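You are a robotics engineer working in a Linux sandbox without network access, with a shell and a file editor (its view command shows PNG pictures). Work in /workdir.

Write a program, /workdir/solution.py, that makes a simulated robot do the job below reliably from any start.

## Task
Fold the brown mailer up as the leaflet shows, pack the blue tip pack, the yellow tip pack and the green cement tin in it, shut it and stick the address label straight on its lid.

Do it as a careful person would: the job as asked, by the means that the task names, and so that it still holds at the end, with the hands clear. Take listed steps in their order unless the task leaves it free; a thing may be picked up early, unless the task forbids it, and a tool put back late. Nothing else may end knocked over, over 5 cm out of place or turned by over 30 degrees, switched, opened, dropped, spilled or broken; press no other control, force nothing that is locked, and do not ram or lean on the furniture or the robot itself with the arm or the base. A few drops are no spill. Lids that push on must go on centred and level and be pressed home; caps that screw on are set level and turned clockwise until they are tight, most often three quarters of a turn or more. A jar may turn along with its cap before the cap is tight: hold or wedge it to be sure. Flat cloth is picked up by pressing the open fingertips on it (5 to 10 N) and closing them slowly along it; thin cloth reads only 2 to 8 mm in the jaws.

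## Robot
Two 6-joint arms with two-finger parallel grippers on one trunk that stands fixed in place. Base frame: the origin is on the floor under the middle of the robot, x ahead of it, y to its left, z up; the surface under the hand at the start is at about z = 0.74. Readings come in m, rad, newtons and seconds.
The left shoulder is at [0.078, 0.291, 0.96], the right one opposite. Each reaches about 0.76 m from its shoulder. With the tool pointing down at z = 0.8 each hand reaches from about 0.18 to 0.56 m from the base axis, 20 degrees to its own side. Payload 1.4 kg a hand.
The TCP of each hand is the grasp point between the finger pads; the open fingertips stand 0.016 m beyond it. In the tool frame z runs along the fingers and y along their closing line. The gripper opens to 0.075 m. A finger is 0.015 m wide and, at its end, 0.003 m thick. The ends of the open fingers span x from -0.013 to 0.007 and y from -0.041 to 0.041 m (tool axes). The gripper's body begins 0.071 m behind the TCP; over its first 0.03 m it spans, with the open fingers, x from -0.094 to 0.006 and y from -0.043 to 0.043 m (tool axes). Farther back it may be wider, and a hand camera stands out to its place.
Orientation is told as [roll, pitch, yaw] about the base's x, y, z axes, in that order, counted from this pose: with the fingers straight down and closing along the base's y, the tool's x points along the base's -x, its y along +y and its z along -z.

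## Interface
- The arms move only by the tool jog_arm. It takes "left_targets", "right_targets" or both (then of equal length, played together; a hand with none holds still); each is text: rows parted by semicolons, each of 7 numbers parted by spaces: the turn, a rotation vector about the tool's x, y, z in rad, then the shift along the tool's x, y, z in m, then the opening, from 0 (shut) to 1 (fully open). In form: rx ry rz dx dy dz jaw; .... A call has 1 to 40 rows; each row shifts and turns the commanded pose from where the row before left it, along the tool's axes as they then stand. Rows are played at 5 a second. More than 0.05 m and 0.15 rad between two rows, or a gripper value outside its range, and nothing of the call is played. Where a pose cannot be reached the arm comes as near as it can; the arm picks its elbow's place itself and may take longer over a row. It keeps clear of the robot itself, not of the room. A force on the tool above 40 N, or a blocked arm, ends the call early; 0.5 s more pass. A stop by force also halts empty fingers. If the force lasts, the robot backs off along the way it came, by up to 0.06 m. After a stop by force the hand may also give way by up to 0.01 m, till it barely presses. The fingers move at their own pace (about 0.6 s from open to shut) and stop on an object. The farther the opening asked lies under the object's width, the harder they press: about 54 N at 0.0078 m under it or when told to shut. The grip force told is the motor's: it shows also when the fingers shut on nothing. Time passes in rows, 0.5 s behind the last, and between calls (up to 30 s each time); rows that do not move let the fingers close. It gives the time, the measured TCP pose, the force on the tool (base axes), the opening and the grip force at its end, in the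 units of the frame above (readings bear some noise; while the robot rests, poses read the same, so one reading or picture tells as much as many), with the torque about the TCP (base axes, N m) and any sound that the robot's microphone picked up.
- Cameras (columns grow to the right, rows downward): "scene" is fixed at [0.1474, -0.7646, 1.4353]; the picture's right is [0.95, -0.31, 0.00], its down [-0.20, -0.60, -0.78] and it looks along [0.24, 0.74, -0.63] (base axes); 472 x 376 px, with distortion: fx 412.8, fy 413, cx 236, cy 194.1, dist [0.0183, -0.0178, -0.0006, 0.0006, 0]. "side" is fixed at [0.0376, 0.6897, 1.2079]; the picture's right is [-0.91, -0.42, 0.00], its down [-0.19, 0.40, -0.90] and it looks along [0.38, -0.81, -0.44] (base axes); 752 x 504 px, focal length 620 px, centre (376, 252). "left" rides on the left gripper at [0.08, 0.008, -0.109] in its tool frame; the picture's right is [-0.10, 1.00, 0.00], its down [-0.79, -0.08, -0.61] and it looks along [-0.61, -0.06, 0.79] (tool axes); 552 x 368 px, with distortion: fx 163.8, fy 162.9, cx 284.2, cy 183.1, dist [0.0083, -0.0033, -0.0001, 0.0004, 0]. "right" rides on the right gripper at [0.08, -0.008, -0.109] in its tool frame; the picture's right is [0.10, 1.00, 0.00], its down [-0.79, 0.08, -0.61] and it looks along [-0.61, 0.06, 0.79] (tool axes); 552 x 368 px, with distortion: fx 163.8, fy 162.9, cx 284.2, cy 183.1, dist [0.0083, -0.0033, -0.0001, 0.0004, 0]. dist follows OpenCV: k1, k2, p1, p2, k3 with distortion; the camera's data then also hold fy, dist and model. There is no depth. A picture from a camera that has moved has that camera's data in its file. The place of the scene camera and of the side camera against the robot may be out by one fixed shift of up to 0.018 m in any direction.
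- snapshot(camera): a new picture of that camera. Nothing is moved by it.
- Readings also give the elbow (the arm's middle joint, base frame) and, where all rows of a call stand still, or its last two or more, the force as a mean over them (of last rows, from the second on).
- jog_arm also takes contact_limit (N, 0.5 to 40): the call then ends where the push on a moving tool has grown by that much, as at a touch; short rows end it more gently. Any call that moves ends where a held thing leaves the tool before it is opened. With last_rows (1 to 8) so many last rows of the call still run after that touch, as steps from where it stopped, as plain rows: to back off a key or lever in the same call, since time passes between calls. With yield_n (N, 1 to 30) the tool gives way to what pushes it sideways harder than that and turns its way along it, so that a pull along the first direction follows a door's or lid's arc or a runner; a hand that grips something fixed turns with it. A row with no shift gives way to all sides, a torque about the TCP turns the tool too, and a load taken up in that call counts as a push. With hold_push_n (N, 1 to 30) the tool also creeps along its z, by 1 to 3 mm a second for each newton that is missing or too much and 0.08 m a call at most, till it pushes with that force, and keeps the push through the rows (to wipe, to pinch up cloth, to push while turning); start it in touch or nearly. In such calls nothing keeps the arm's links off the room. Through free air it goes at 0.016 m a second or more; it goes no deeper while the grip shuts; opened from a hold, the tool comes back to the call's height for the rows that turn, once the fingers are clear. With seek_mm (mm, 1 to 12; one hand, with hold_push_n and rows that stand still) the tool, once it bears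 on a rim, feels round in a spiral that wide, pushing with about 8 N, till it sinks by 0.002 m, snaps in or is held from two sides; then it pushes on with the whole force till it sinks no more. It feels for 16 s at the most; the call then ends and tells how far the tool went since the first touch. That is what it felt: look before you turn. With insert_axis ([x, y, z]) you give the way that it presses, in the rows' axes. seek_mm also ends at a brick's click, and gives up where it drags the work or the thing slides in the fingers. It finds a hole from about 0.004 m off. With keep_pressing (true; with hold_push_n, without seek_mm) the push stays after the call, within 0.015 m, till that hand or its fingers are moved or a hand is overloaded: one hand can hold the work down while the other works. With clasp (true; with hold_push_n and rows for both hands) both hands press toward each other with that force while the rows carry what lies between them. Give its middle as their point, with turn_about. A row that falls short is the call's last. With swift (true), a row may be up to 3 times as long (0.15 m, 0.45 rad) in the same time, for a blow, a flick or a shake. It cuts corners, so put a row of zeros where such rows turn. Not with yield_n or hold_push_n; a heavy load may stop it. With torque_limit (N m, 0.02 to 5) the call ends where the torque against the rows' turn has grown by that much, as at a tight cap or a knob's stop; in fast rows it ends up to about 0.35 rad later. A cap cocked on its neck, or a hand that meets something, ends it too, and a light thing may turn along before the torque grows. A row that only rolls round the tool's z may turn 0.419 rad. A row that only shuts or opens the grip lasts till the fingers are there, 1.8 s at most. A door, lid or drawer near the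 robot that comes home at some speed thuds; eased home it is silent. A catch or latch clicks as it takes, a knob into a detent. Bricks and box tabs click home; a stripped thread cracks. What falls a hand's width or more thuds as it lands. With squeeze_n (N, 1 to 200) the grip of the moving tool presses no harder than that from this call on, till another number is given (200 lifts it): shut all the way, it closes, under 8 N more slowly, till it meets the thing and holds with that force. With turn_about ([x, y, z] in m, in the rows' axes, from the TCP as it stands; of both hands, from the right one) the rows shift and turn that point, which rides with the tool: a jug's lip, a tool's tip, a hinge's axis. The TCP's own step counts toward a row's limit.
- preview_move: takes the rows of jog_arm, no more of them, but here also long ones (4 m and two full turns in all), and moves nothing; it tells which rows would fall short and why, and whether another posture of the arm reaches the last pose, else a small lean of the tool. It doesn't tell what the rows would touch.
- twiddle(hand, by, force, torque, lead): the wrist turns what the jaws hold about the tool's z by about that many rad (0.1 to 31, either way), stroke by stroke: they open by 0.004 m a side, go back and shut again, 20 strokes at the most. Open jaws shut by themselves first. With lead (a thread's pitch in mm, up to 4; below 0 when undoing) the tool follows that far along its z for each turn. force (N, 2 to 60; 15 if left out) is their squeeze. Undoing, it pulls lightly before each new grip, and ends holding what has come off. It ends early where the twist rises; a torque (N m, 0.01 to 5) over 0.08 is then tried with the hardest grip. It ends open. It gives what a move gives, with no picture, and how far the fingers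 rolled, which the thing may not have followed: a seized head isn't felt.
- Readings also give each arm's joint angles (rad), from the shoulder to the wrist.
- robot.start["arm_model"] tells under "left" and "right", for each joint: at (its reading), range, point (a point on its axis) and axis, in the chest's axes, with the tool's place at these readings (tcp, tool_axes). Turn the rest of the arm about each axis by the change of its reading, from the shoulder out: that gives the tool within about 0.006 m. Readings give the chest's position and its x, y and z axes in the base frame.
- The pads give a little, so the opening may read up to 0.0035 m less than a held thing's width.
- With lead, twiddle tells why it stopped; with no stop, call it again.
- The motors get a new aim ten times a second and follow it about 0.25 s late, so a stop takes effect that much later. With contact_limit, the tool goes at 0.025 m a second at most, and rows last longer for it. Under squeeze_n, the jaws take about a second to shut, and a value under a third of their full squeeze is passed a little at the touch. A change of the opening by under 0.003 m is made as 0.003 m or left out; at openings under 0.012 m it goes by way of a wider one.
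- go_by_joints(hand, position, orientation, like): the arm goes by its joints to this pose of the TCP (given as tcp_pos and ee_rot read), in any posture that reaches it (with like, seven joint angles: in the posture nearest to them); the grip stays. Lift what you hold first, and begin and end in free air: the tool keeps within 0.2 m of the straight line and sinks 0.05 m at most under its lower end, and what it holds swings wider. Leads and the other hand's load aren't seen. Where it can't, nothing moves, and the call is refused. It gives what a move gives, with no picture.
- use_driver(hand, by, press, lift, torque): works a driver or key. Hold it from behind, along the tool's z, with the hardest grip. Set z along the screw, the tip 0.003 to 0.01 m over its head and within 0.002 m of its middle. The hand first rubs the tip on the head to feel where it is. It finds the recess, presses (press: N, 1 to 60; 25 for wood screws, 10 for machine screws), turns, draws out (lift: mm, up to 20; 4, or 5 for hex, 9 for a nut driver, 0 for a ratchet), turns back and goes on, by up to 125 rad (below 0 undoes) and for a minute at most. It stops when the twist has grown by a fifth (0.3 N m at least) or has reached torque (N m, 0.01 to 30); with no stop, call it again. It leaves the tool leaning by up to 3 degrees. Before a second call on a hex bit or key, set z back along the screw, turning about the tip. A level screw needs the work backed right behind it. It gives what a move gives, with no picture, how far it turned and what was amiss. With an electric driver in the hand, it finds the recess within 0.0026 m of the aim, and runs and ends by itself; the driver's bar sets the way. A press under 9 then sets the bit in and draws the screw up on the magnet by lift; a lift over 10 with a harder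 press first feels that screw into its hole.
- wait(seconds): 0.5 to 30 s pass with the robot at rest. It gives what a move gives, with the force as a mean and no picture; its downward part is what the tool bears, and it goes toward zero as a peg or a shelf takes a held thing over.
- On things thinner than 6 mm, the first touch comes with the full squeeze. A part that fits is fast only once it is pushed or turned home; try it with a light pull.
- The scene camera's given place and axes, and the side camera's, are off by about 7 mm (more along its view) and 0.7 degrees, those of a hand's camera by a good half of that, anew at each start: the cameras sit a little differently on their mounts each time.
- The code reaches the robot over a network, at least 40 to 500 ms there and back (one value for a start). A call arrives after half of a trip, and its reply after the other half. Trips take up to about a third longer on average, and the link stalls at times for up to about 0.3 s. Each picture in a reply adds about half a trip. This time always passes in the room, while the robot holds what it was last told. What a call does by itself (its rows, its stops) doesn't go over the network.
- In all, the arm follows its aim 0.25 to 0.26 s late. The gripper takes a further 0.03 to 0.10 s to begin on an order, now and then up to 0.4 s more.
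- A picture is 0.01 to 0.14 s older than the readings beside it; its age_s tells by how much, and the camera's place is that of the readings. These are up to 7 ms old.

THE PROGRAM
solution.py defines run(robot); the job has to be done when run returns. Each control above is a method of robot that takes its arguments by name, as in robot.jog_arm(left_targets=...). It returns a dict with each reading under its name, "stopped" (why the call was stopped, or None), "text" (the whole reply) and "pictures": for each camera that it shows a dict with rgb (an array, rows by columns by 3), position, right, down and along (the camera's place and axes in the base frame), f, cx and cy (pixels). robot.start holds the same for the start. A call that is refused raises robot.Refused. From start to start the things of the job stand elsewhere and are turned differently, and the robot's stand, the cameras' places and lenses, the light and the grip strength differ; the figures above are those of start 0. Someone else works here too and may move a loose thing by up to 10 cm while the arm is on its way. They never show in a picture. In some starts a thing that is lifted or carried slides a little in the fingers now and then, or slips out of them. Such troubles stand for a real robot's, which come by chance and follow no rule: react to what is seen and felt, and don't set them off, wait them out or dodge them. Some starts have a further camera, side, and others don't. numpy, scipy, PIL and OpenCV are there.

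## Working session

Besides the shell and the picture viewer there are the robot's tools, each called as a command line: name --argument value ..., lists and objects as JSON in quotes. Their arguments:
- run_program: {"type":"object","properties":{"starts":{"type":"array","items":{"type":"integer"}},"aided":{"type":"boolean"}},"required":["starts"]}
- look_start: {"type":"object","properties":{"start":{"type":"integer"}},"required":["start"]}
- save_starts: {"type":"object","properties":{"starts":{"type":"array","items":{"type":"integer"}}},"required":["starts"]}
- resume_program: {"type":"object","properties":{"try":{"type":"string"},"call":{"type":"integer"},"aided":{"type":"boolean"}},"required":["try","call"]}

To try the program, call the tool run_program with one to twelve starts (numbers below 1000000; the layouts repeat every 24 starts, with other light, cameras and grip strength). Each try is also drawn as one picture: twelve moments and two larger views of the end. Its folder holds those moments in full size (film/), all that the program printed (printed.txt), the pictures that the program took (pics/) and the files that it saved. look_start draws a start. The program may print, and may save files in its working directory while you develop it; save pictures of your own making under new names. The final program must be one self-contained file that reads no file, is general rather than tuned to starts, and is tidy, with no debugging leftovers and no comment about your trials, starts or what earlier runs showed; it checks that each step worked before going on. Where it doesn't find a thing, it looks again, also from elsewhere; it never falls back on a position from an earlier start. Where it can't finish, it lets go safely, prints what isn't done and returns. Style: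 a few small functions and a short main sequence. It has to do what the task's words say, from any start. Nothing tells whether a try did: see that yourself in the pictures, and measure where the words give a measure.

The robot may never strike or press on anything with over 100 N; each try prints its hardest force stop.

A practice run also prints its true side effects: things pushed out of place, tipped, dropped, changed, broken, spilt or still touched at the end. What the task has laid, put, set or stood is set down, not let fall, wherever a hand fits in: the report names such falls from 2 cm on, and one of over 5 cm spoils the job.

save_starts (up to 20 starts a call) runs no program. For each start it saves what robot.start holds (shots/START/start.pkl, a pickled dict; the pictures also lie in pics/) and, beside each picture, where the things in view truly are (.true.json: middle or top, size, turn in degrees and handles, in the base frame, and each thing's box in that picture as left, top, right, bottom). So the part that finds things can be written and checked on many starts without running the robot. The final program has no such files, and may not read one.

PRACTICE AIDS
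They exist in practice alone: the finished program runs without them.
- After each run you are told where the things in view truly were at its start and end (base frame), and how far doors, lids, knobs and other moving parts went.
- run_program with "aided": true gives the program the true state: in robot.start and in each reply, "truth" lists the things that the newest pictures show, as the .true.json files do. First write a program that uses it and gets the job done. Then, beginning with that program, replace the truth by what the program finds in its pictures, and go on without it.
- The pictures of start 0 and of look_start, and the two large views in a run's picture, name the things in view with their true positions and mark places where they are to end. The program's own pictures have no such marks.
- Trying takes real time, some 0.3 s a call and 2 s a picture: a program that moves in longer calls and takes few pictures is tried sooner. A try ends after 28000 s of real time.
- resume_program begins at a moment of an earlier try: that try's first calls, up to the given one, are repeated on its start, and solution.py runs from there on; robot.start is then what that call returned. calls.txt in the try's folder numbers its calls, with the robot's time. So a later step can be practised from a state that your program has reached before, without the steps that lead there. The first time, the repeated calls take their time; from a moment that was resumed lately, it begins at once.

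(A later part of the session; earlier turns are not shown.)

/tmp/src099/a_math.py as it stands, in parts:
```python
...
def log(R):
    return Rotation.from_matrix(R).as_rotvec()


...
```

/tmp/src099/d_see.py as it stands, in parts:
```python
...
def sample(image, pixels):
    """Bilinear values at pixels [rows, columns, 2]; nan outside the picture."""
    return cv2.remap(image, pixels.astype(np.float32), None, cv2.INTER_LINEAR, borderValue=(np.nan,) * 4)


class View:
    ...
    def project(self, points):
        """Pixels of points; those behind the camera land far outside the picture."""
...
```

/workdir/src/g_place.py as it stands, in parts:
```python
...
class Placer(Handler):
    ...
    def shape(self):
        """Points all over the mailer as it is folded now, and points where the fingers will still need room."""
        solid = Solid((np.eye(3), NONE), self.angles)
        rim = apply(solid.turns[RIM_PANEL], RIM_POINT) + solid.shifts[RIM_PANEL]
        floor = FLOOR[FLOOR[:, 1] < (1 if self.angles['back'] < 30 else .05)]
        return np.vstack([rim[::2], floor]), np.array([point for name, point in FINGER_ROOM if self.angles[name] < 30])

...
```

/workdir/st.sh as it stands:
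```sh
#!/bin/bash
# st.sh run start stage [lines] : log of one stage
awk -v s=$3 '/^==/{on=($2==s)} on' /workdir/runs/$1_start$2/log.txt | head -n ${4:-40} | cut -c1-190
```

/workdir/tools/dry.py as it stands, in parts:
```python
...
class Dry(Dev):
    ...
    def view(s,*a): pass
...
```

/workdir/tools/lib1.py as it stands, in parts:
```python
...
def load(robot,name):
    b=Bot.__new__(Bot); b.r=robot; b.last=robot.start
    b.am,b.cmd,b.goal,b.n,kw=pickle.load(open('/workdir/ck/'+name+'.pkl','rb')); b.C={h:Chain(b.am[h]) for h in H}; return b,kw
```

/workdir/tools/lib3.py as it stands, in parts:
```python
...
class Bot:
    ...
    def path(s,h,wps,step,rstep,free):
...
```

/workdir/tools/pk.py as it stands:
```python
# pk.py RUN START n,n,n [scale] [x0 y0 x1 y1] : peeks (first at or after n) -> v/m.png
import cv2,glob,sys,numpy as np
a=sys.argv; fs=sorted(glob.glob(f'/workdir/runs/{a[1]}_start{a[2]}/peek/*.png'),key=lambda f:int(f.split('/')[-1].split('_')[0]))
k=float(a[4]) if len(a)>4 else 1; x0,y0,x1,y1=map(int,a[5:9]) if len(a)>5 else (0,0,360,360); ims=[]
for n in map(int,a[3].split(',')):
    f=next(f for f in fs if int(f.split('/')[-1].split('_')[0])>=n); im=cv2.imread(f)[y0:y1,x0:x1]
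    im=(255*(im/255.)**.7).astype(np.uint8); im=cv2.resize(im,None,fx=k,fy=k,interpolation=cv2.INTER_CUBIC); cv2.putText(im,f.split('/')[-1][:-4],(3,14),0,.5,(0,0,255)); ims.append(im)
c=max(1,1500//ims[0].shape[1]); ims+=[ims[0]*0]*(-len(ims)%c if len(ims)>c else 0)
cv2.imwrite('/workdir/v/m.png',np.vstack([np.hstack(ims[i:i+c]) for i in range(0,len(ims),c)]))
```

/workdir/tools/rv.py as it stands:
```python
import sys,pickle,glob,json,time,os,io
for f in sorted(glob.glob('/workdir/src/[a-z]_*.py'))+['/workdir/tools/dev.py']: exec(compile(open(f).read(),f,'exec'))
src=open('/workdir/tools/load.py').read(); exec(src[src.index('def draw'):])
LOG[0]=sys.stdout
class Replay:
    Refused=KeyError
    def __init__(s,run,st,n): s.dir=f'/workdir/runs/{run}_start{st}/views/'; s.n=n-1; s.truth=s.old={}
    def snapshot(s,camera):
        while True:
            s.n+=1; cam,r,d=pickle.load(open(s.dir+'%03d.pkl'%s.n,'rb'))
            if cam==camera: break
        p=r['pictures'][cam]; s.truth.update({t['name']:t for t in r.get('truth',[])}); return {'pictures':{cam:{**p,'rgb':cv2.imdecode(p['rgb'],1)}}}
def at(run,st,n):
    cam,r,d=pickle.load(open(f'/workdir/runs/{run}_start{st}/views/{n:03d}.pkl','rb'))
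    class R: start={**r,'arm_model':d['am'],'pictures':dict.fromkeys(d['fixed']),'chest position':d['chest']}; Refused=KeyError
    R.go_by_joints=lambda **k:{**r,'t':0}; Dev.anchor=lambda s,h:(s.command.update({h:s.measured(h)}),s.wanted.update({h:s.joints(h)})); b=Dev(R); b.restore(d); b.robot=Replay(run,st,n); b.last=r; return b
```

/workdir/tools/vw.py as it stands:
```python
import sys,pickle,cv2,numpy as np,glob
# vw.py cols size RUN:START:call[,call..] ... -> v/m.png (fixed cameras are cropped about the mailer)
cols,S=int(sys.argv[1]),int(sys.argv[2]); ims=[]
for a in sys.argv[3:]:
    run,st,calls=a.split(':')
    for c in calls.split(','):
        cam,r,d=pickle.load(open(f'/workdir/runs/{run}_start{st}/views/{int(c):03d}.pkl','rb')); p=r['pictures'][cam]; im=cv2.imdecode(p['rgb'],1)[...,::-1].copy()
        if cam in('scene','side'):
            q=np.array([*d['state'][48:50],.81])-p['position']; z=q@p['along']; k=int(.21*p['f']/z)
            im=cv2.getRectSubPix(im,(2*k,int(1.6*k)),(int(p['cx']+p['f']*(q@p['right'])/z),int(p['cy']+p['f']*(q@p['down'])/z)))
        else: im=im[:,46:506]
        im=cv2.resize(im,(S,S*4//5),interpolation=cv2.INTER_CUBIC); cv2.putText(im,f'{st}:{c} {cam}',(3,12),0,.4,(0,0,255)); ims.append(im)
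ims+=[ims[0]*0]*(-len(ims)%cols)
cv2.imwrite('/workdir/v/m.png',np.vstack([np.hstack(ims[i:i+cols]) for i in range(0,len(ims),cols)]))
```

View /workdir/v/m.png

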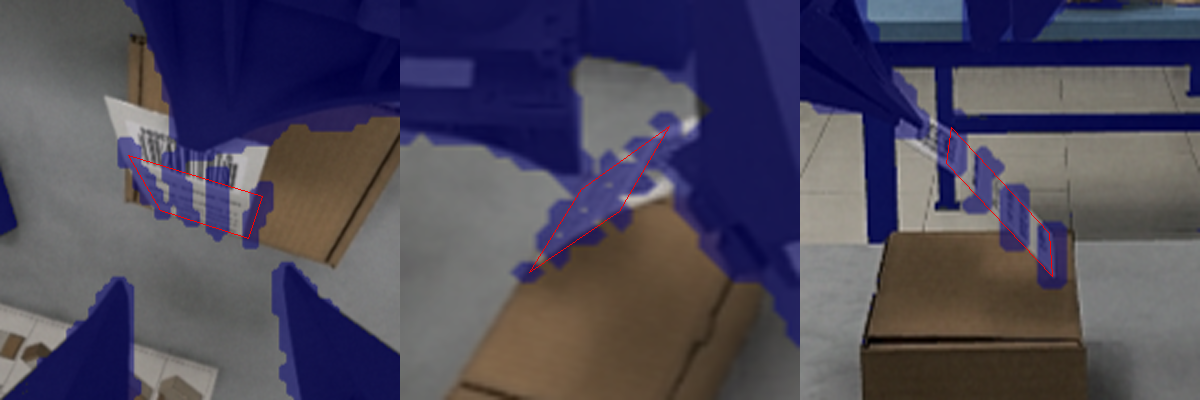

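```bash
cd /workdir && grep -n "def balls" -A16 src/b_arm.py; ./st.sh 118 48 14 40 | grep -v "look\|travel\|pair" | cut -c1-150 | head -14; ./st.sh 118 50 15 40 | grep  "inside" | cut -c1-150;./st.sh 118 48 16 60 | grep  "inside" | cut -c1-150; grep -h inside runs/118_start{49,52,53}/log.txt | cut -c1-140 | sed 's/np.int64//g'; ./st.sh 118 53 16 40 | grep -v "look" | cut -c1-130 | head -14
```

```text
16:def balls_along(a, b, r, n):
17-    return [(*p, r) for p in np.linspace(a, b, n)]
18-
19-
20-def hand_balls():
21-    """Spheres that fill the shut hand, in tool axes, and the way each one goes as the jaws open."""
22-    finger = [(-.003, .0015, .013, .003), (.003, .0015, .013, .003), (.002, .002, .005, .004), (-.008, .002, .005, .004)]
23-    finger += balls_along((.001, .003, -.005), (-.018, .003, -.005), .005, 3)
24-    finger += balls_along((-.001, .005, -.018), (-.029, .005, -.018), .007, 3)
25-    finger += balls_along((-.005, .009, -.036), (-.048, .009, -.038), .011, 4)
26-    finger += balls_along((-.009, .015, -.058), (-.08, .015, -.058), .015, 4)
27-    body = [b for y in (-.03, 0, .03) for b in balls_along((-.012, y, -.078), (-.076, y, -.078), .018, 3)]
28-    body += balls_along((-.044, 0, -.105), (-.044, 0, -.166), .031, 3)
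29-    body += balls_along((0, 0, -.125), (.055, 0, -.125), .01, 4) + [(.085, 0, -.117, .02)]
30-    balls = np.vstack([finger, np.array(finger) * [1, -1, 1, 1], body])
31-    return balls, np.repeat([.5, -.5, 0], [len(finger), len(finger), len(body)])
32-
--
115:    def balls(self, q, jaw):
116-        """Spheres that fill hand and arm: centres and radii."""
117-        tcp, R, points, spins = self.true(q)
118-        hand = HAND[:, :3] + SPREAD[:, None] * V * np.asarray(jaw)[..., None, None]
119-        shoulder, elbow, knuckle, wrist = (points[..., k, :] for k in (1, 2, 3, 4))
120-        swing, down = spins[..., 4, :] * self.side, unit(wrist - knuckle)
121-        crook = elbow + np.cross(unit(knuckle - elbow), .045 * spins[..., 2, :]) - .018 * self.side * spins[..., 2, :]
122-        arm = [wrist - .072 * swing, wrist - .035 * swing, wrist + .035 * swing, wrist + .07 * swing + .022 * down,
123-               wrist + .07 * swing - .015 * down, knuckle + .015 * down]
124-        arm += [crook + (knuckle - crook) * k for k in np.linspace(.12, .84, 6)]
125-        arm += [shoulder + (elbow - shoulder) * k for k in np.linspace(.25, 1, 4)]
126-        hand, load = (tcp[..., None, :] + p @ np.swapaxes(R, -1, -2) for p in (hand, self.load[:, :3]))
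127-        return np.concatenate([hand, np.stack(arm, -2), load], -2), np.r_[HAND[:, 3], LINKS, self.load[:, 3]]
128-
129-
130-def bearable(effort):
131-    """The share of these joint torques that can be asked for before an arm counts as blocked."""
== 14 pack blue tip pack call 537 t 910.2
  found btp 0.50 [248 197] 124 err [1 1] 0.7
  found btp 0.46 [250 196] 122 err [3 1] -0.4
  found btp 0.49 [389 207] 163 err [2 0] 0.4
  found btp 0.52 [389 208] 164 err [2 2] 0.8
  pinch 553 l [-224 -6 8] d[0 -1 1] F[0 0 -1] w49.3 | [391 -13 741] -86 tilt0 
  pinch 557 l [-201 -26 103] d[1 -2 -2] F[0 0 1] w49.3 | [391 -13 741] -86 tilt0 
  down 561 l [33 -6 10] d[-1 -4 0] F[1 1 -4] w49.3 | [391 -13 741] -86 tilt0 
  inside blue tip pack 18 [np.int64(18), np.int64(0), np.int64(0)]
  FAILED 565 the blue tip pack is not in the mailer
  inside blue tip pack 22 [np.int64(22), np.int64(0), np.int64(0)]
  found btp 0.17 [390 -57] 3 err [-8 -6] 0.3
  found btp 0.16 [384 -54] 4 err [-14 -4] 0.8
  found btp 0.19 [404 206] -2 err [-2 -2] 0.2
  inside blue tip pack 6 [np.int64(6), np.int64(1648), np.int64(0)]
  inside blue tip pack 86 [np.int64(86), np.int64(1654), np.int64(0)]
  inside blue tip pack 190 [np.int64(190), np.int64(1654), np.int64(0)]
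  inside green cement tin 70 [np.int64(0), np.int64(894), np.int64(70)]
  inside green cement tin 304 [np.int64(0), np.int64(948), np.int64(304)]
  inside blue tip pack 134 [(134), (0), (0)]
  inside yellow tip pack 0 [(14), (0), (0)]
  inside yellow tip pack 1272 [(0), (1272), (0)]
  inside green cement tin 280 [(0), (1018), (280)]
  inside blue tip pack 134 [(134), (28), (0)]
  inside green cement tin 354 [(358), (78), (354)]
  inside yellow tip pack 1700 [(0), (1700), (26)]
  inside yellow tip pack 1518 [(0), (1518), (0)]
  inside green cement tin 394 [(0), (1488), (394)]
  inside blue tip pack 0 [(0), (1554), (226)]
  inside blue tip pack 0 [(0), (1552), (362)]
  inside blue tip pack 0 [(0), (1458), (174)]
  inside blue tip pack 0 [(0), (1596), (370)]
  inside blue tip pack 910 [(910), (552), (144)]
== 16 pack blue tip pack call 472 t 732.6
  found btp 0.53 [210 197] 92 err [1 -2] 0.1
  pair 9 9 0.41 [45 13 47 431] 0.41 [45 13 47 431] [99]
  found btp 0.15 [209 198] 92 err [1 0] -0.2
  found btp 0.45 [209 198] 92 err [1 -1] 0.2
  FAILED 483 there is no room to grip the blue tip pack
  astray 485 l [-309 -105 236] d[-1 4 6] F[0 1 -5] w30.9 | [399 -13 741] -93 tilt0 
  anchor 487 left [0 0 0] 0.9
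  pair 26 0 0.58 [126 92 16 200] 0.50 [234 123 174 154] [107]
  inside blue tip pack 0 [np.int64(0), np.int64(1554), np.int64(226)]
  found btp 0.52 [211 197] 92 err [2 -2] -0.0
  pair 9 9 0.41 [45 13 47 432] 0.41 [45 13 47 432] [99]
  FAILED 504 the blue tip pack is not to be seen
  pair 26 0 0.58 [126 92 16 198] 0.50 [234 123 174 154] [107]
```

```bash
cd /workdir && cat > /tmp/v.py <<'E'
exec(open('/workdir/tools/rv.py').read())
ims=[]
for st in (48,49,50,52,53):
    L=open(f'runs/118_start{st}/log.txt').read().split('\n')
    ns=[int(l.split()[1]) for l in L if l.startswith('  down')]
    for n in ns[:4] if st==48 else ns[:3]:
        for k in range(n+1,n+8):
            f=f'runs/118_start{st}/views/{k:03d}.pkl'
            if os.path.exists(f) and pickle.load(open(f,'rb'))[0]=='left': break
        b=at(118,st,k); v=b.view('left'); R,t=b.pose
        m=np.linspace(-.12,.12,180)[None,:,None]*U+np.linspace(.09,-.09,135)[:,None,None]*V+Z*.02
        im=np.nan_to_num(sample(v.rgb,v.project(m@R.T+t))); im=(255*np.clip(im/255,0,1)**.7).astype(np.uint8)[...,::-1].copy(); cv2.putText(im,f'{st}:{k}',(2,10),0,.35,(0,0,255)); ims.append(im)
ims+=[ims[0]*0]*(-len(ims)%8)
cv2.imwrite('v/m.png',np.vstack([np.hstack(ims[i:i+8]) for i in range(0,len(ims),8)]))
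E
python3 /tmp/v.py
```

```text
(no output)
```

View /workdir/v/m.png

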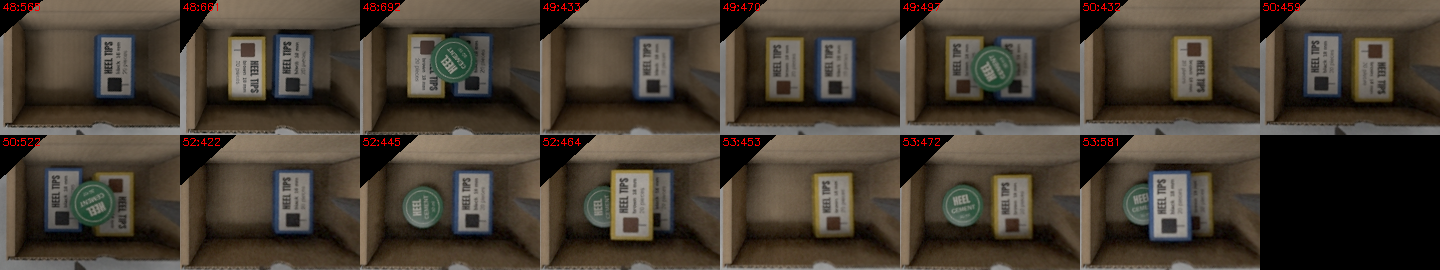

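```bash
cd /workdir && cat > /tmp/v.py <<'E'
exec(open('/workdir/tools/rv.py').read())
for st,k in [(48,565),(48,661),(48,692),(49,433),(49,470),(49,497),(50,432),(50,459),(50,522),(52,422),(52,445),(52,464),(53,453),(53,472),(53,581)]:
        b=at(118,st,k); view=b.view('left'); R,t=b.pose
        mouth = np.linspace(-.085, .085, 120)[:, None, None] * U + np.linspace(-.052, .052, 74)[:, None] * V + Z * .02
        P=sample(cv2.GaussianBlur(view.rgb,(0,0),.6),view.project(mouth@R.T+t)); r,g,bb=np.moveaxis(P/(P.sum(-1,keepdims=True)+10),-1,0)
        H=[bb-(r+g)/2,np.minimum(2*g-r-bb,r-bb),g-np.maximum(r,bb)]
        print(st,k,*('%5d%5d%5d |'%tuple((h>x).sum()*2 for x in xs) for h,xs in zip(H,((.02,.035,.05),(.06,.08,.1),(.02,.035,.05)))))
E
python3 /tmp/v.py
```

```text
48 565  2076 1920 1782 |     2    0    0 |     2    0    0 |
48 661  2126 1934 1818 |  1662 1444  998 |    12    6    0 |
48 692  1570 1380 1306 |  1352 1050  742 |  3036 2882 2730 |
49 433  1934 1816 1676 |     0    0    0 |     0    0    0 |
49 470  1986 1918 1740 |  1586 1394 1126 |     4    0    0 |
49 497  1418 1334 1206 |  1280 1132  868 |  2968 2806 2654 |
50 432     0    0    0 |  1934 1738 1442 |     0    0    0 |
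50 459  1672 1572 1500 |  2088 1804 1410 |    10    6    2 |
50 522  1346 1238 1140 |  1474 1168  908 |  2982 2806 2674 |
52 422  1972 1874 1752 |   116   70   40 |     2    0    0 |
52 445  1990 1870 1742 |   400  214   96 |  2352 2020 1648 |
52 464   776  662  572 |  2278 1888 1510 |  1428 1072  778 |
53 453     0    0    0 |  1872 1554 1276 |     0    0    0 |
53 472     0    0    0 |  2192 1758 1352 |  2382 2252 1944 |
53 581  2204 2040 1910 |   864  664  446 |  1420 1210  870 |
```

```bash
cd /workdir && ./st.sh 118 53 16 90 | grep -v "look\|inside\|pair 26" | cut -c1-170 | tail -n +12 | head -24; ls runs/118_start53/views | awk '$1>"472"&&$1<"484"' | tr '\n' ' '; sed -n 473,483p runs/118_start53/calls.txt | tr '\n' ';'; python3 tools/vw.py 4 370 118:53:477,481,503,504
```

```text
  found btp 0.53 [211 197] 92 err [2 -2] 0.1
  pair 9 9 0.41 [45 13 47 432] 0.41 [45 13 47 432] [99]
  FAILED 522 the blue tip pack is not to be seen
  found btp 0.53 [211 197] 92 err [3 -2] 0.6
  pair 9 9 0.41 [45 13 47 433] 0.41 [45 13 47 433] [99]
  FAILED 540 the blue tip pack is not to be seen
  NOTE 541 left hand out of reach, approached as far as the arm can: row 3 (row 3: the arm would meet the robot's body; short by 0.013 m and 0.0 rad)
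  anchor 542 left [0 0 0] 0.8
  anchor 543 right [0 0 0] 1.6
  found btp 0.52 [211 197] 92 err [2 -2] -0.0
  pair 9 9 0.41 [45 13 47 432] 0.41 [45 13 47 432] [99]
  found btp 0.16 [211 199] 92 err [3 0] 0.0
  found btp 0.58 [388 203] 129 err [2 -1] 1.3
  found btp 0.50 [388 201] 127 err [2 -3] -0.4
  pinch 569 l [-214 -24 7] d[1 -2 0] F[0 0 0] w49.1 | [399 -13 741] -93 tilt0 
  pinch 573 l [-201 -31 104] d[-1 1 -1] F[0 0 0] w49.1 | [399 -13 741] -93 tilt0 
  down 577 l [-2 -7 28] d[-2 -5 0] F[0 2 -3] w49.1 | [399 -13 741] -93 tilt0 
472.pkl 473.pkl 474.pkl 475.pkl 477.pkl 478.pkl 481.pkl 482.pkl 483.pkl 473 732.9 s snapshot;474 733.0 s snapshot;475 733.1 s snapshot;476 737.9 s jog_arm;477 738.0 s snapshot;478 738.1 s snapshot;479 743.7 s jog_arm;480 745.3 s jog_arm;481 745.4 s snapshot;482 745.5 s snapshot;483 745.6 s snapshot;
```

View /workdir/v/m.png

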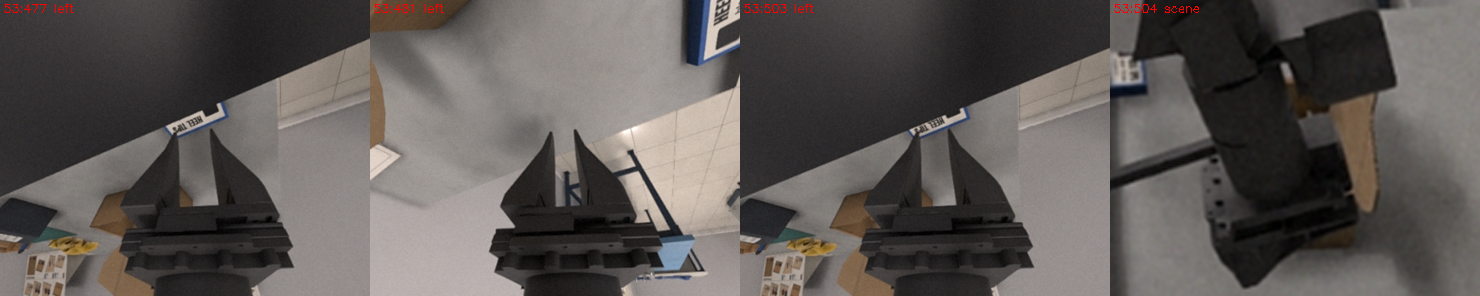

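```bash
cd /workdir && ./st.sh 118 49 18 26 | cut -c1-165; echo; ./st.sh 118 53 18 22 | tail -n 12 | cut -c1-165; echo; ./st.sh 118 51 13 16 | cut -c1-165; ./st.sh 118 53 3 30 | grep "found\|plan" | cut -c1-100
```

```text
== 18 shut_lid call 522 t 798.7
  pair 0 0 0.11 [86 102 5 118] 0.25 [234 229 23 143] [149]
  look 525 r q0.94 n100 [385 -9] -88.6 err[-1 2] 0.6 
  pinch 526 r [56 61 216] d[-1 1 -1] F[0 0 0] w2.2 | [390 -8 741] -89 tilt0 rw88
  pair 11 0 0.32 [92 66 18 228] 0.22 [149 232 -4 137] [64]
  look 530 l q0.94 n109 [386 -11] -89.1 err[0 0] -0.9 
  follow 165 l [-36 45 140] d[3 0 1] F[0 0 1] w30.1 | [390 -8 742] -88 tilt0 lw166 rw88
  over 540 l [-36 45 140] d[3 0 1] F[0 0 1] w30.1 | [390 -8 742] -88 tilt0 lw166 rw88
  look 545 lrs q0.94 n380 [386 -11] -88.4 err[1 -1] -0.2 lw86(87)
  turned 546 r [57 40 184] d[0 -5 -2] F[-1 3 -8] w2.2 | [389 -9 742] -87 tilt0 lw87 LI3 rw88 TU78
  look 550 lrs q0.92 n453 [385 -12] -87.3 err[1 -1] -0.1 LI2(3) TU77(78)
  FAILED 550 the right hand cannot reach
  look 558 lrsS q0.95 n685 [386 -15] -88.6 err[1 1] -0.4 TU41(43)
  look 562 lrsS q0.95 n687 [386 -15] -88.6 err[1 1] -0.4 
  pair 0 0 0.03 [83 96 5 113] 0.48 [237 123 188 310] [335]
  look 564 r q0.68 n132 [385 -16] -88.1 err[0 0] 0.1 
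  pinch 565 r [57 30 210] d[0 -1 2] F[0 -1 -1] w2.2 | [390 -13 741] -88 tilt0 lw87 rw88 TU41
  turned 568 r [57 40 184] d[0 -1 -1] F[0 2 -8] w2.2 | [390 -13 742] -88 tilt0 lw87 rw88 TU84
  look 572 lrs q0.97 n347 [386 -15] -88.5 err[1 1] -0.4 TU84(84)
  FAILED 572 the right hand cannot reach
  look 578 lrsS q0.96 n687 [386 -16] -88.7 err[1 1] -0.5 TU45(47)
  look 582 lrsS q0.95 n687 [386 -16] -88.7 err[1 1] -0.5 
  pair 0 0 0.03 [83 96 5 112] 0.48 [237 123 189 310] [336]
  astray 583 r [107 29 209] d[0 -1 2] F[-1 3 3] w30.2 | [390 -14 741] -88 tilt0 lw87 rw88 TU47
  anchor 585 right [1 0 1] 1.0
  look 587 r q0.84 n149 [385 -17] -88.2 err[0 0] -0.1 

  look 637 lrs q0.84 n312 [396 -12] -92.4 err[4 -1] -0.1 TILT 2 TU82(83)
  FAILED 637 the right hand cannot reach
  astray 639 r [74 -21 192] d[-3 5 -5] F[5 -8 2] w25.2 | [394 -15 741] -96 tilt0 lw87 LI8 rw84 TU60
  anchor 641 right [1 -1 4] 0.9
  look 647 lrsS q0.96 n618 [394 -17] -94.1 err[2 -1] 0.2 TU34(36)
  look 651 lrsS q0.96 n616 [394 -17] -94.1 err[1 -1] 0.1 
  pair 0 0 0.01 [85 93 4 48] 0.49 [237 123 191 310] [342]
  look 653 r q0.90 n86 [395 -16] -94.4 err[2 0] -0.1 
  pinch 654 r [56 39 211] d[-1 0 0] F[0 0 0] w2.1 | [398 -18 741] -94 tilt0 lw87 rw84 TU34
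  turned 657 r [56 41 184] d[-1 -2 -1] F[0 2 -7] w2.1 | [397 -18 742] -94 tilt0 lw87 rw84 TU83
  look 661 lrs q0.92 n356 [393 -17] -93.8 err[2 0] 0.4 LI1(0) TU81(83)
  pair 8 0 0.58 [78 23 9 230] 0.01 [85 85 -6 20] [67]

== 13 close_last_side call 352 t 595.7
  look 355 rs q0.93 n290 [398 -76] -90.3 err[2 0] -0.3 rfe89(82) ro37(38)
  pair 0 0 0.64 [41 74 4 95] 1.14 [39 73 -8 96] [48]
  look 357 r q0.92 n147 [400 -76] -90.5 err[4 0] -0.5 LI-3 ri21(20)
  steady 358 l [-94 -36 73] d[-1 1 -4] F[0 -1 -11] w8.7 | [399 -73 742] -90 tilt0 ri20 ro38
  NOTE 372 stopped in row 2 (right hand): the held thing left the tool; the commanded pose is now the measured one
  anchor 373 right [0 0 0] 0.9
  anchor 374 left [0 0 0] 1.8
  follow 250 r [74 17 40] d[0 6 7] F[-1 1 -4] w22.6 | [399 -70 742] -90 tilt0 rbe90 rfe90 ri135 ro90 rt23
  pinch 377 r [91 17 40] d[5 7 7] F[-1 1 -3] w8.4 | [400 -70 742] -90 tilt0 rbe90 rfe90 ri123 ro90 rt56
  press 380 r [94 -33 71] d[2 1 -6] F[0 -2 -26] w8.4 | [399 -70 741] -90 tilt0 rbe90 rfe90 ri120 ro90 rt59
  NOTE 382 stopped in row 4 (right hand): the force on the tool passed its limit at 48 N (the readings are from after the stop); the commanded pose is now the measur
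  anchor 383 left [0 0 0] 1.4
  anchor 384 right [1 -1 0] 2.3
  FAILED 385 a move was cut short: stopped in row 4 (right hand): the force on the tool passed its limit at 48 N (the readings are from after the stop); the commande
  look 391 lrsS q0.84 n431 [400 -74] -89.8 err[1 0] -0.8 rfe89(85) ro110 rt20 ri44(79)
  plan 0.376,-0.053,-112 0.395,-0.010,-90 ytp
  found ytp 0.45 [418 225] 73 err [1 -2] -0.1
  found ytp 0.50 [272 242] 75 err [2 -1] 0.6
  plan 0.376,-0.053,-112 0.395,-0.010,-90
  plan 0.370,-0.056,-115 0.395,-0.010,-90
  plan 0.359,-0.031,-107 0.395,-0.010,-90
  plan 0.395,-0.010,-90
  plan 0.395,-0.010,-90
```

```bash
cd /workdir && ./st.sh 118 51 13 60 | tail -n +17 | head -12| cut -c1-165; grep -h "press\|click" runs/118_start*/log.txt | grep -v "==" | cut -c1-125; python3 tools/pk.py 118 51 377,380,385 1 ; cp v/m.png v/a.png; python3 tools/vw.py 3 360 118:51:388,390,391; python3 -c "
import cv2,numpy as np
a=cv2.imread('/workdir/v/a.png');b=cv2.imread('/workdir/v/m.png');cv2.imwrite('/workdir/v/m.png',np.vstack([a[:,:1080],b[:,:a.shape[1]]]))"
```

```text
  look 395 lrsS q0.83 n432 [400 -74] -89.8 err[1 0] -0.8 rfe89(85)
  look 398 rs q0.82 n228 [401 -73] -89.6 err[1 0] -0.6 rfe89(85)
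  pair 0 0 0.67 [41 78 4 178] 1.12 [34 74 -8 91] [46]
  look 403 rsS q0.74 n269 [401 -72] -89.5 err[2 1] -0.5 rfe89(85) ro110(51)
  steady 404 l [-95 2 29] d[-1 0 0] F[0 0 -12] w8.7 | [404 -69 741] -89 tilt0 rfe84 ri79 ro44 rt42
  follow 250 r [77 23 79] d[30 12 9] F[-15 7 -16] w53.4 | [405 -67 741] -88 tilt0 rfe86 ri52 ro45 rt67
  FAILED 409 the card is jammed
  look 415 lrsS q0.83 n430 [402 -71] -88.4 err[2 0] -0.4 rfe89(84) rt14 ri48(76)
  look 419 lrsS q0.85 n427 [402 -71] -88.4 err[2 0] -0.4 rfe89(84)
  look 422 rs q0.81 n230 [402 -71] -88.4 err[2 0] -0.4 LI-4(-0)
  pair 0 0 0.69 [41 82 4 181] 1.12 [34 74 -9 91] [44]
  look 427 rsS q0.74 n268 [403 -70] -88.3 err[2 1] -0.3 rfe89(84)
  press 501 l [-99 -36 71] d[-6 -2 -6] F[2 1 -32] w9.0 | [394 -13 741] -88 tilt0 BA87 FR88 lbe90 lfe90 li108 lo90 lt72 rbe88 
  NOTE 503 heard: click, click
  press 503 l [-91 -36 69] d[2 -2 -8] F[-1 1 -28] w16.7 | [394 -13 741] -88 tilt0 BA87 FR88 lbe90 lfe90 li86 lo90 lt94 rbe88 
  press 531 r [96 -36 68] d[1 -2 -9] F[1 -1 -26] w9.0 | [392 -11 741] -88 tilt0 rbe90 rfe90 ri115 ro90 rt65
  NOTE 533 heard: click, click
  press 533 r [89 -34 67] d[-5 0 -10] F[3 -1 -24] w17.4 | [392 -11 741] -88 tilt0 rbe90 rfe90 ri86 ro90 rt95
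  press 377 l [-94 -37 70] d[-1 -3 -7] F[-1 1 -29] w9.2 | [394 -9 741] -89 tilt0 BA86 FR88 lbe90 lfe90 li104 lo90 lt76 rbe88 
  NOTE 379 heard: click, click
  press 379 l [-88 -36 69] d[5 -2 -8] F[-2 1 -27] w16.9 | [394 -9 741] -89 tilt0 BA86 FR88 lbe90 lfe90 li86 lo90 lt95 rbe87 r
  press 407 r [93 -36 69] d[0 -2 -8] F[2 -1 -26] w8.8 | [392 -6 741] -89 tilt0 rbe90 rfe90 ri118 ro90 rt61
  NOTE 409 heard: click, click
  press 409 r [86 -35 67] d[-7 -1 -10] F[4 -1 -23] w17.5 | [392 -6 741] -89 tilt0 rbe90 rfe90 ri85 ro90 rt95
  press 376 l [-93 -37 69] d[0 -3 -8] F[-1 0 -28] w8.9 | [397 -16 741] -90 tilt0 BA88 FR90 lbe90 lfe90 li114 lo90 lt66 rbe88 
  NOTE 378 heard: click, click
  press 378 l [-88 -36 68] d[5 -2 -9] F[-3 0 -25] w16.7 | [397 -16 741] -90 tilt0 BA88 FR90 lbe90 lfe90 li86 lo90 lt95 rbe88 
  press 406 r [94 -35 68] d[2 -1 -9] F[0 -1 -27] w8.9 | [396 -12 741] -89 tilt0 rbe90 rfe90 ri113 ro90 rt67
  NOTE 408 heard: click, click
  press 408 r [87 -35 67] d[-5 -1 -10] F[2 -1 -25] w16.9 | [396 -12 741] -89 tilt0 rbe90 rfe90 ri86 ro90 rt95
  press 347 l [-97 -35 72] d[-3 -1 -5] F[0 1 -31] w8.7 | [400 -73 741] -90 tilt0 BA87 FR86 lbe90 lfe90 li118 lo90 lt62 rbe89 
  NOTE 349 heard: click, click
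  press 349 l [-91 -34 70] d[3 0 -7] F[-1 0 -28] w17.1 | [400 -73 741] -90 tilt0 BA87 FR86 lbe90 lfe90 li92 lo90 lt89 rbe88 r
  press 380 r [94 -33 71] d[2 1 -6] F[0 -2 -26] w8.4 | [399 -70 741] -90 tilt0 rbe90 rfe90 ri120 ro90 rt59
  press 354 l [-94 -32 71] d[-3 2 -6] F[1 0 -29] w8.6 | [389 -6 741] -89 tilt0 BA88 FR87 lbe90 lfe90 li119 lo90 lt60 rbe90 rf
  press 356 l [-88 -31 70] d[4 3 -7] F[-1 -1 -26] w17.3 | [389 -6 741] -89 tilt0 BA88 FR87 lbe90 lfe90 li105 lo90 lt70 rbe90 
  press 358 l [-84 -31 71] d[8 3 -6] F[0 -1 -28] w34.6 | [389 -6 741] -89 tilt0 BA88 FR87 lbe89 lfe89 li81 lo89 lt78 rbe90 rf
  press 360 l [-95 -32 70] d[-3 2 -7] F[1 -1 -28] w9.0 | [389 -6 741] -89 tilt0 BA88 FR87 lbe90 lfe90 li106 lo90 lt74 rbe90 r
  NOTE 362 heard: click, click
  press 362 l [-89 -32 67] d[2 2 -10] F[-1 -2 -25] w17.3 | [389 -6 741] -89 tilt0 BA88 FR87 lbe90 lfe90 li86 lo90 lt95 rbe89 
  press 390 r [98 -36 69] d[4 -2 -8] F[0 0 -28] w8.3 | [388 -5 741] -89 tilt0 rbe90 rfe90 ri120 ro90 rt60
  press 392 r [91 -35 68] d[-2 -1 -9] F[3 0 -24] w17.0 | [388 -5 741] -89 tilt0 rbe90 rfe90 ri105 ro90 rt70
  press 394 r [86 -34 72] d[-8 0 -5] F[1 0 -28] w34.2 | [388 -5 741] -89 tilt0 rbe90 rfe90 ri104 ro90 rt71
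  press 396 r [97 -36 69] d[4 -2 -8] F[0 0 -28] w8.6 | [388 -5 741] -89 tilt0 rbe90 rfe90 ri109 ro90 rt71
  NOTE 398 heard: click, click
  press 398 r [91 -36 67] d[-3 -2 -10] F[3 0 -24] w16.6 | [388 -5 741] -89 tilt0 rbe90 rfe90 ri86 ro90 rt95
  press 397 l [-94 -36 68] d[-2 -2 -9] F[0 0 -27] w9.4 | [401 -18 741] -92 tilt0 BA88 FR87 lbe90 lfe90 li103 lo90 lt77 rbe88 
  NOTE 399 heard: click, click
  press 399 l [-89 -36 68] d[3 -2 -9] F[-3 1 -26] w16.6 | [401 -18 741] -92 tilt0 BA88 FR87 lbe90 lfe90 li86 lo90 lt95 rbe88 
  press 427 r [92 -36 69] d[-1 -2 -8] F[2 -1 -27] w9.1 | [400 -14 741] -92 tilt0 rbe90 rfe90 ri112 ro90 rt68
  NOTE 429 heard: click, click
  press 429 r [87 -35 67] d[-6 -1 -10] F[3 -1 -24] w16.6 | [400 -15 741] -92 tilt0 rbe90 rfe90 ri85 ro90 rt95
```

View /workdir/v/m.png

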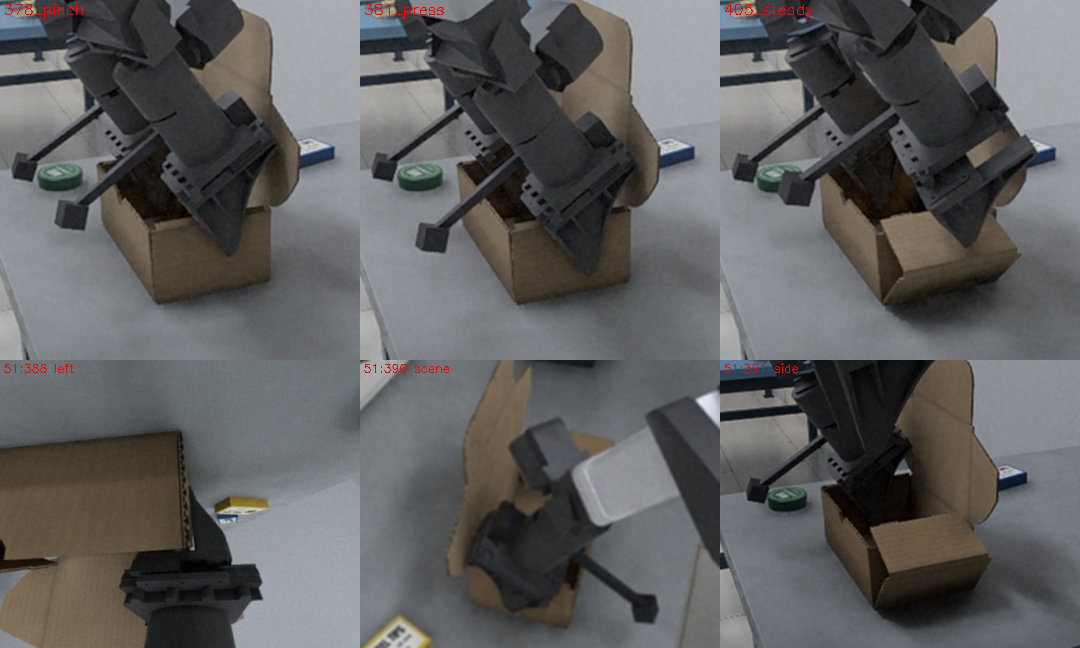

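```bash
cd /workdir && python3 - <<'E'
import pickle,cv2,numpy as np
ims=[]
for n in (655,656):
    cam,r,d=pickle.load(open(f'runs/118_start50/views/{n}.pkl','rb')); ims.append(cv2.resize(cv2.imdecode(r['pictures'][cam]['rgb'],1)[...,::-1],(450,320)))
cv2.imwrite('v/m.png',np.hstack(ims))
E
```

```text
(no output)
```

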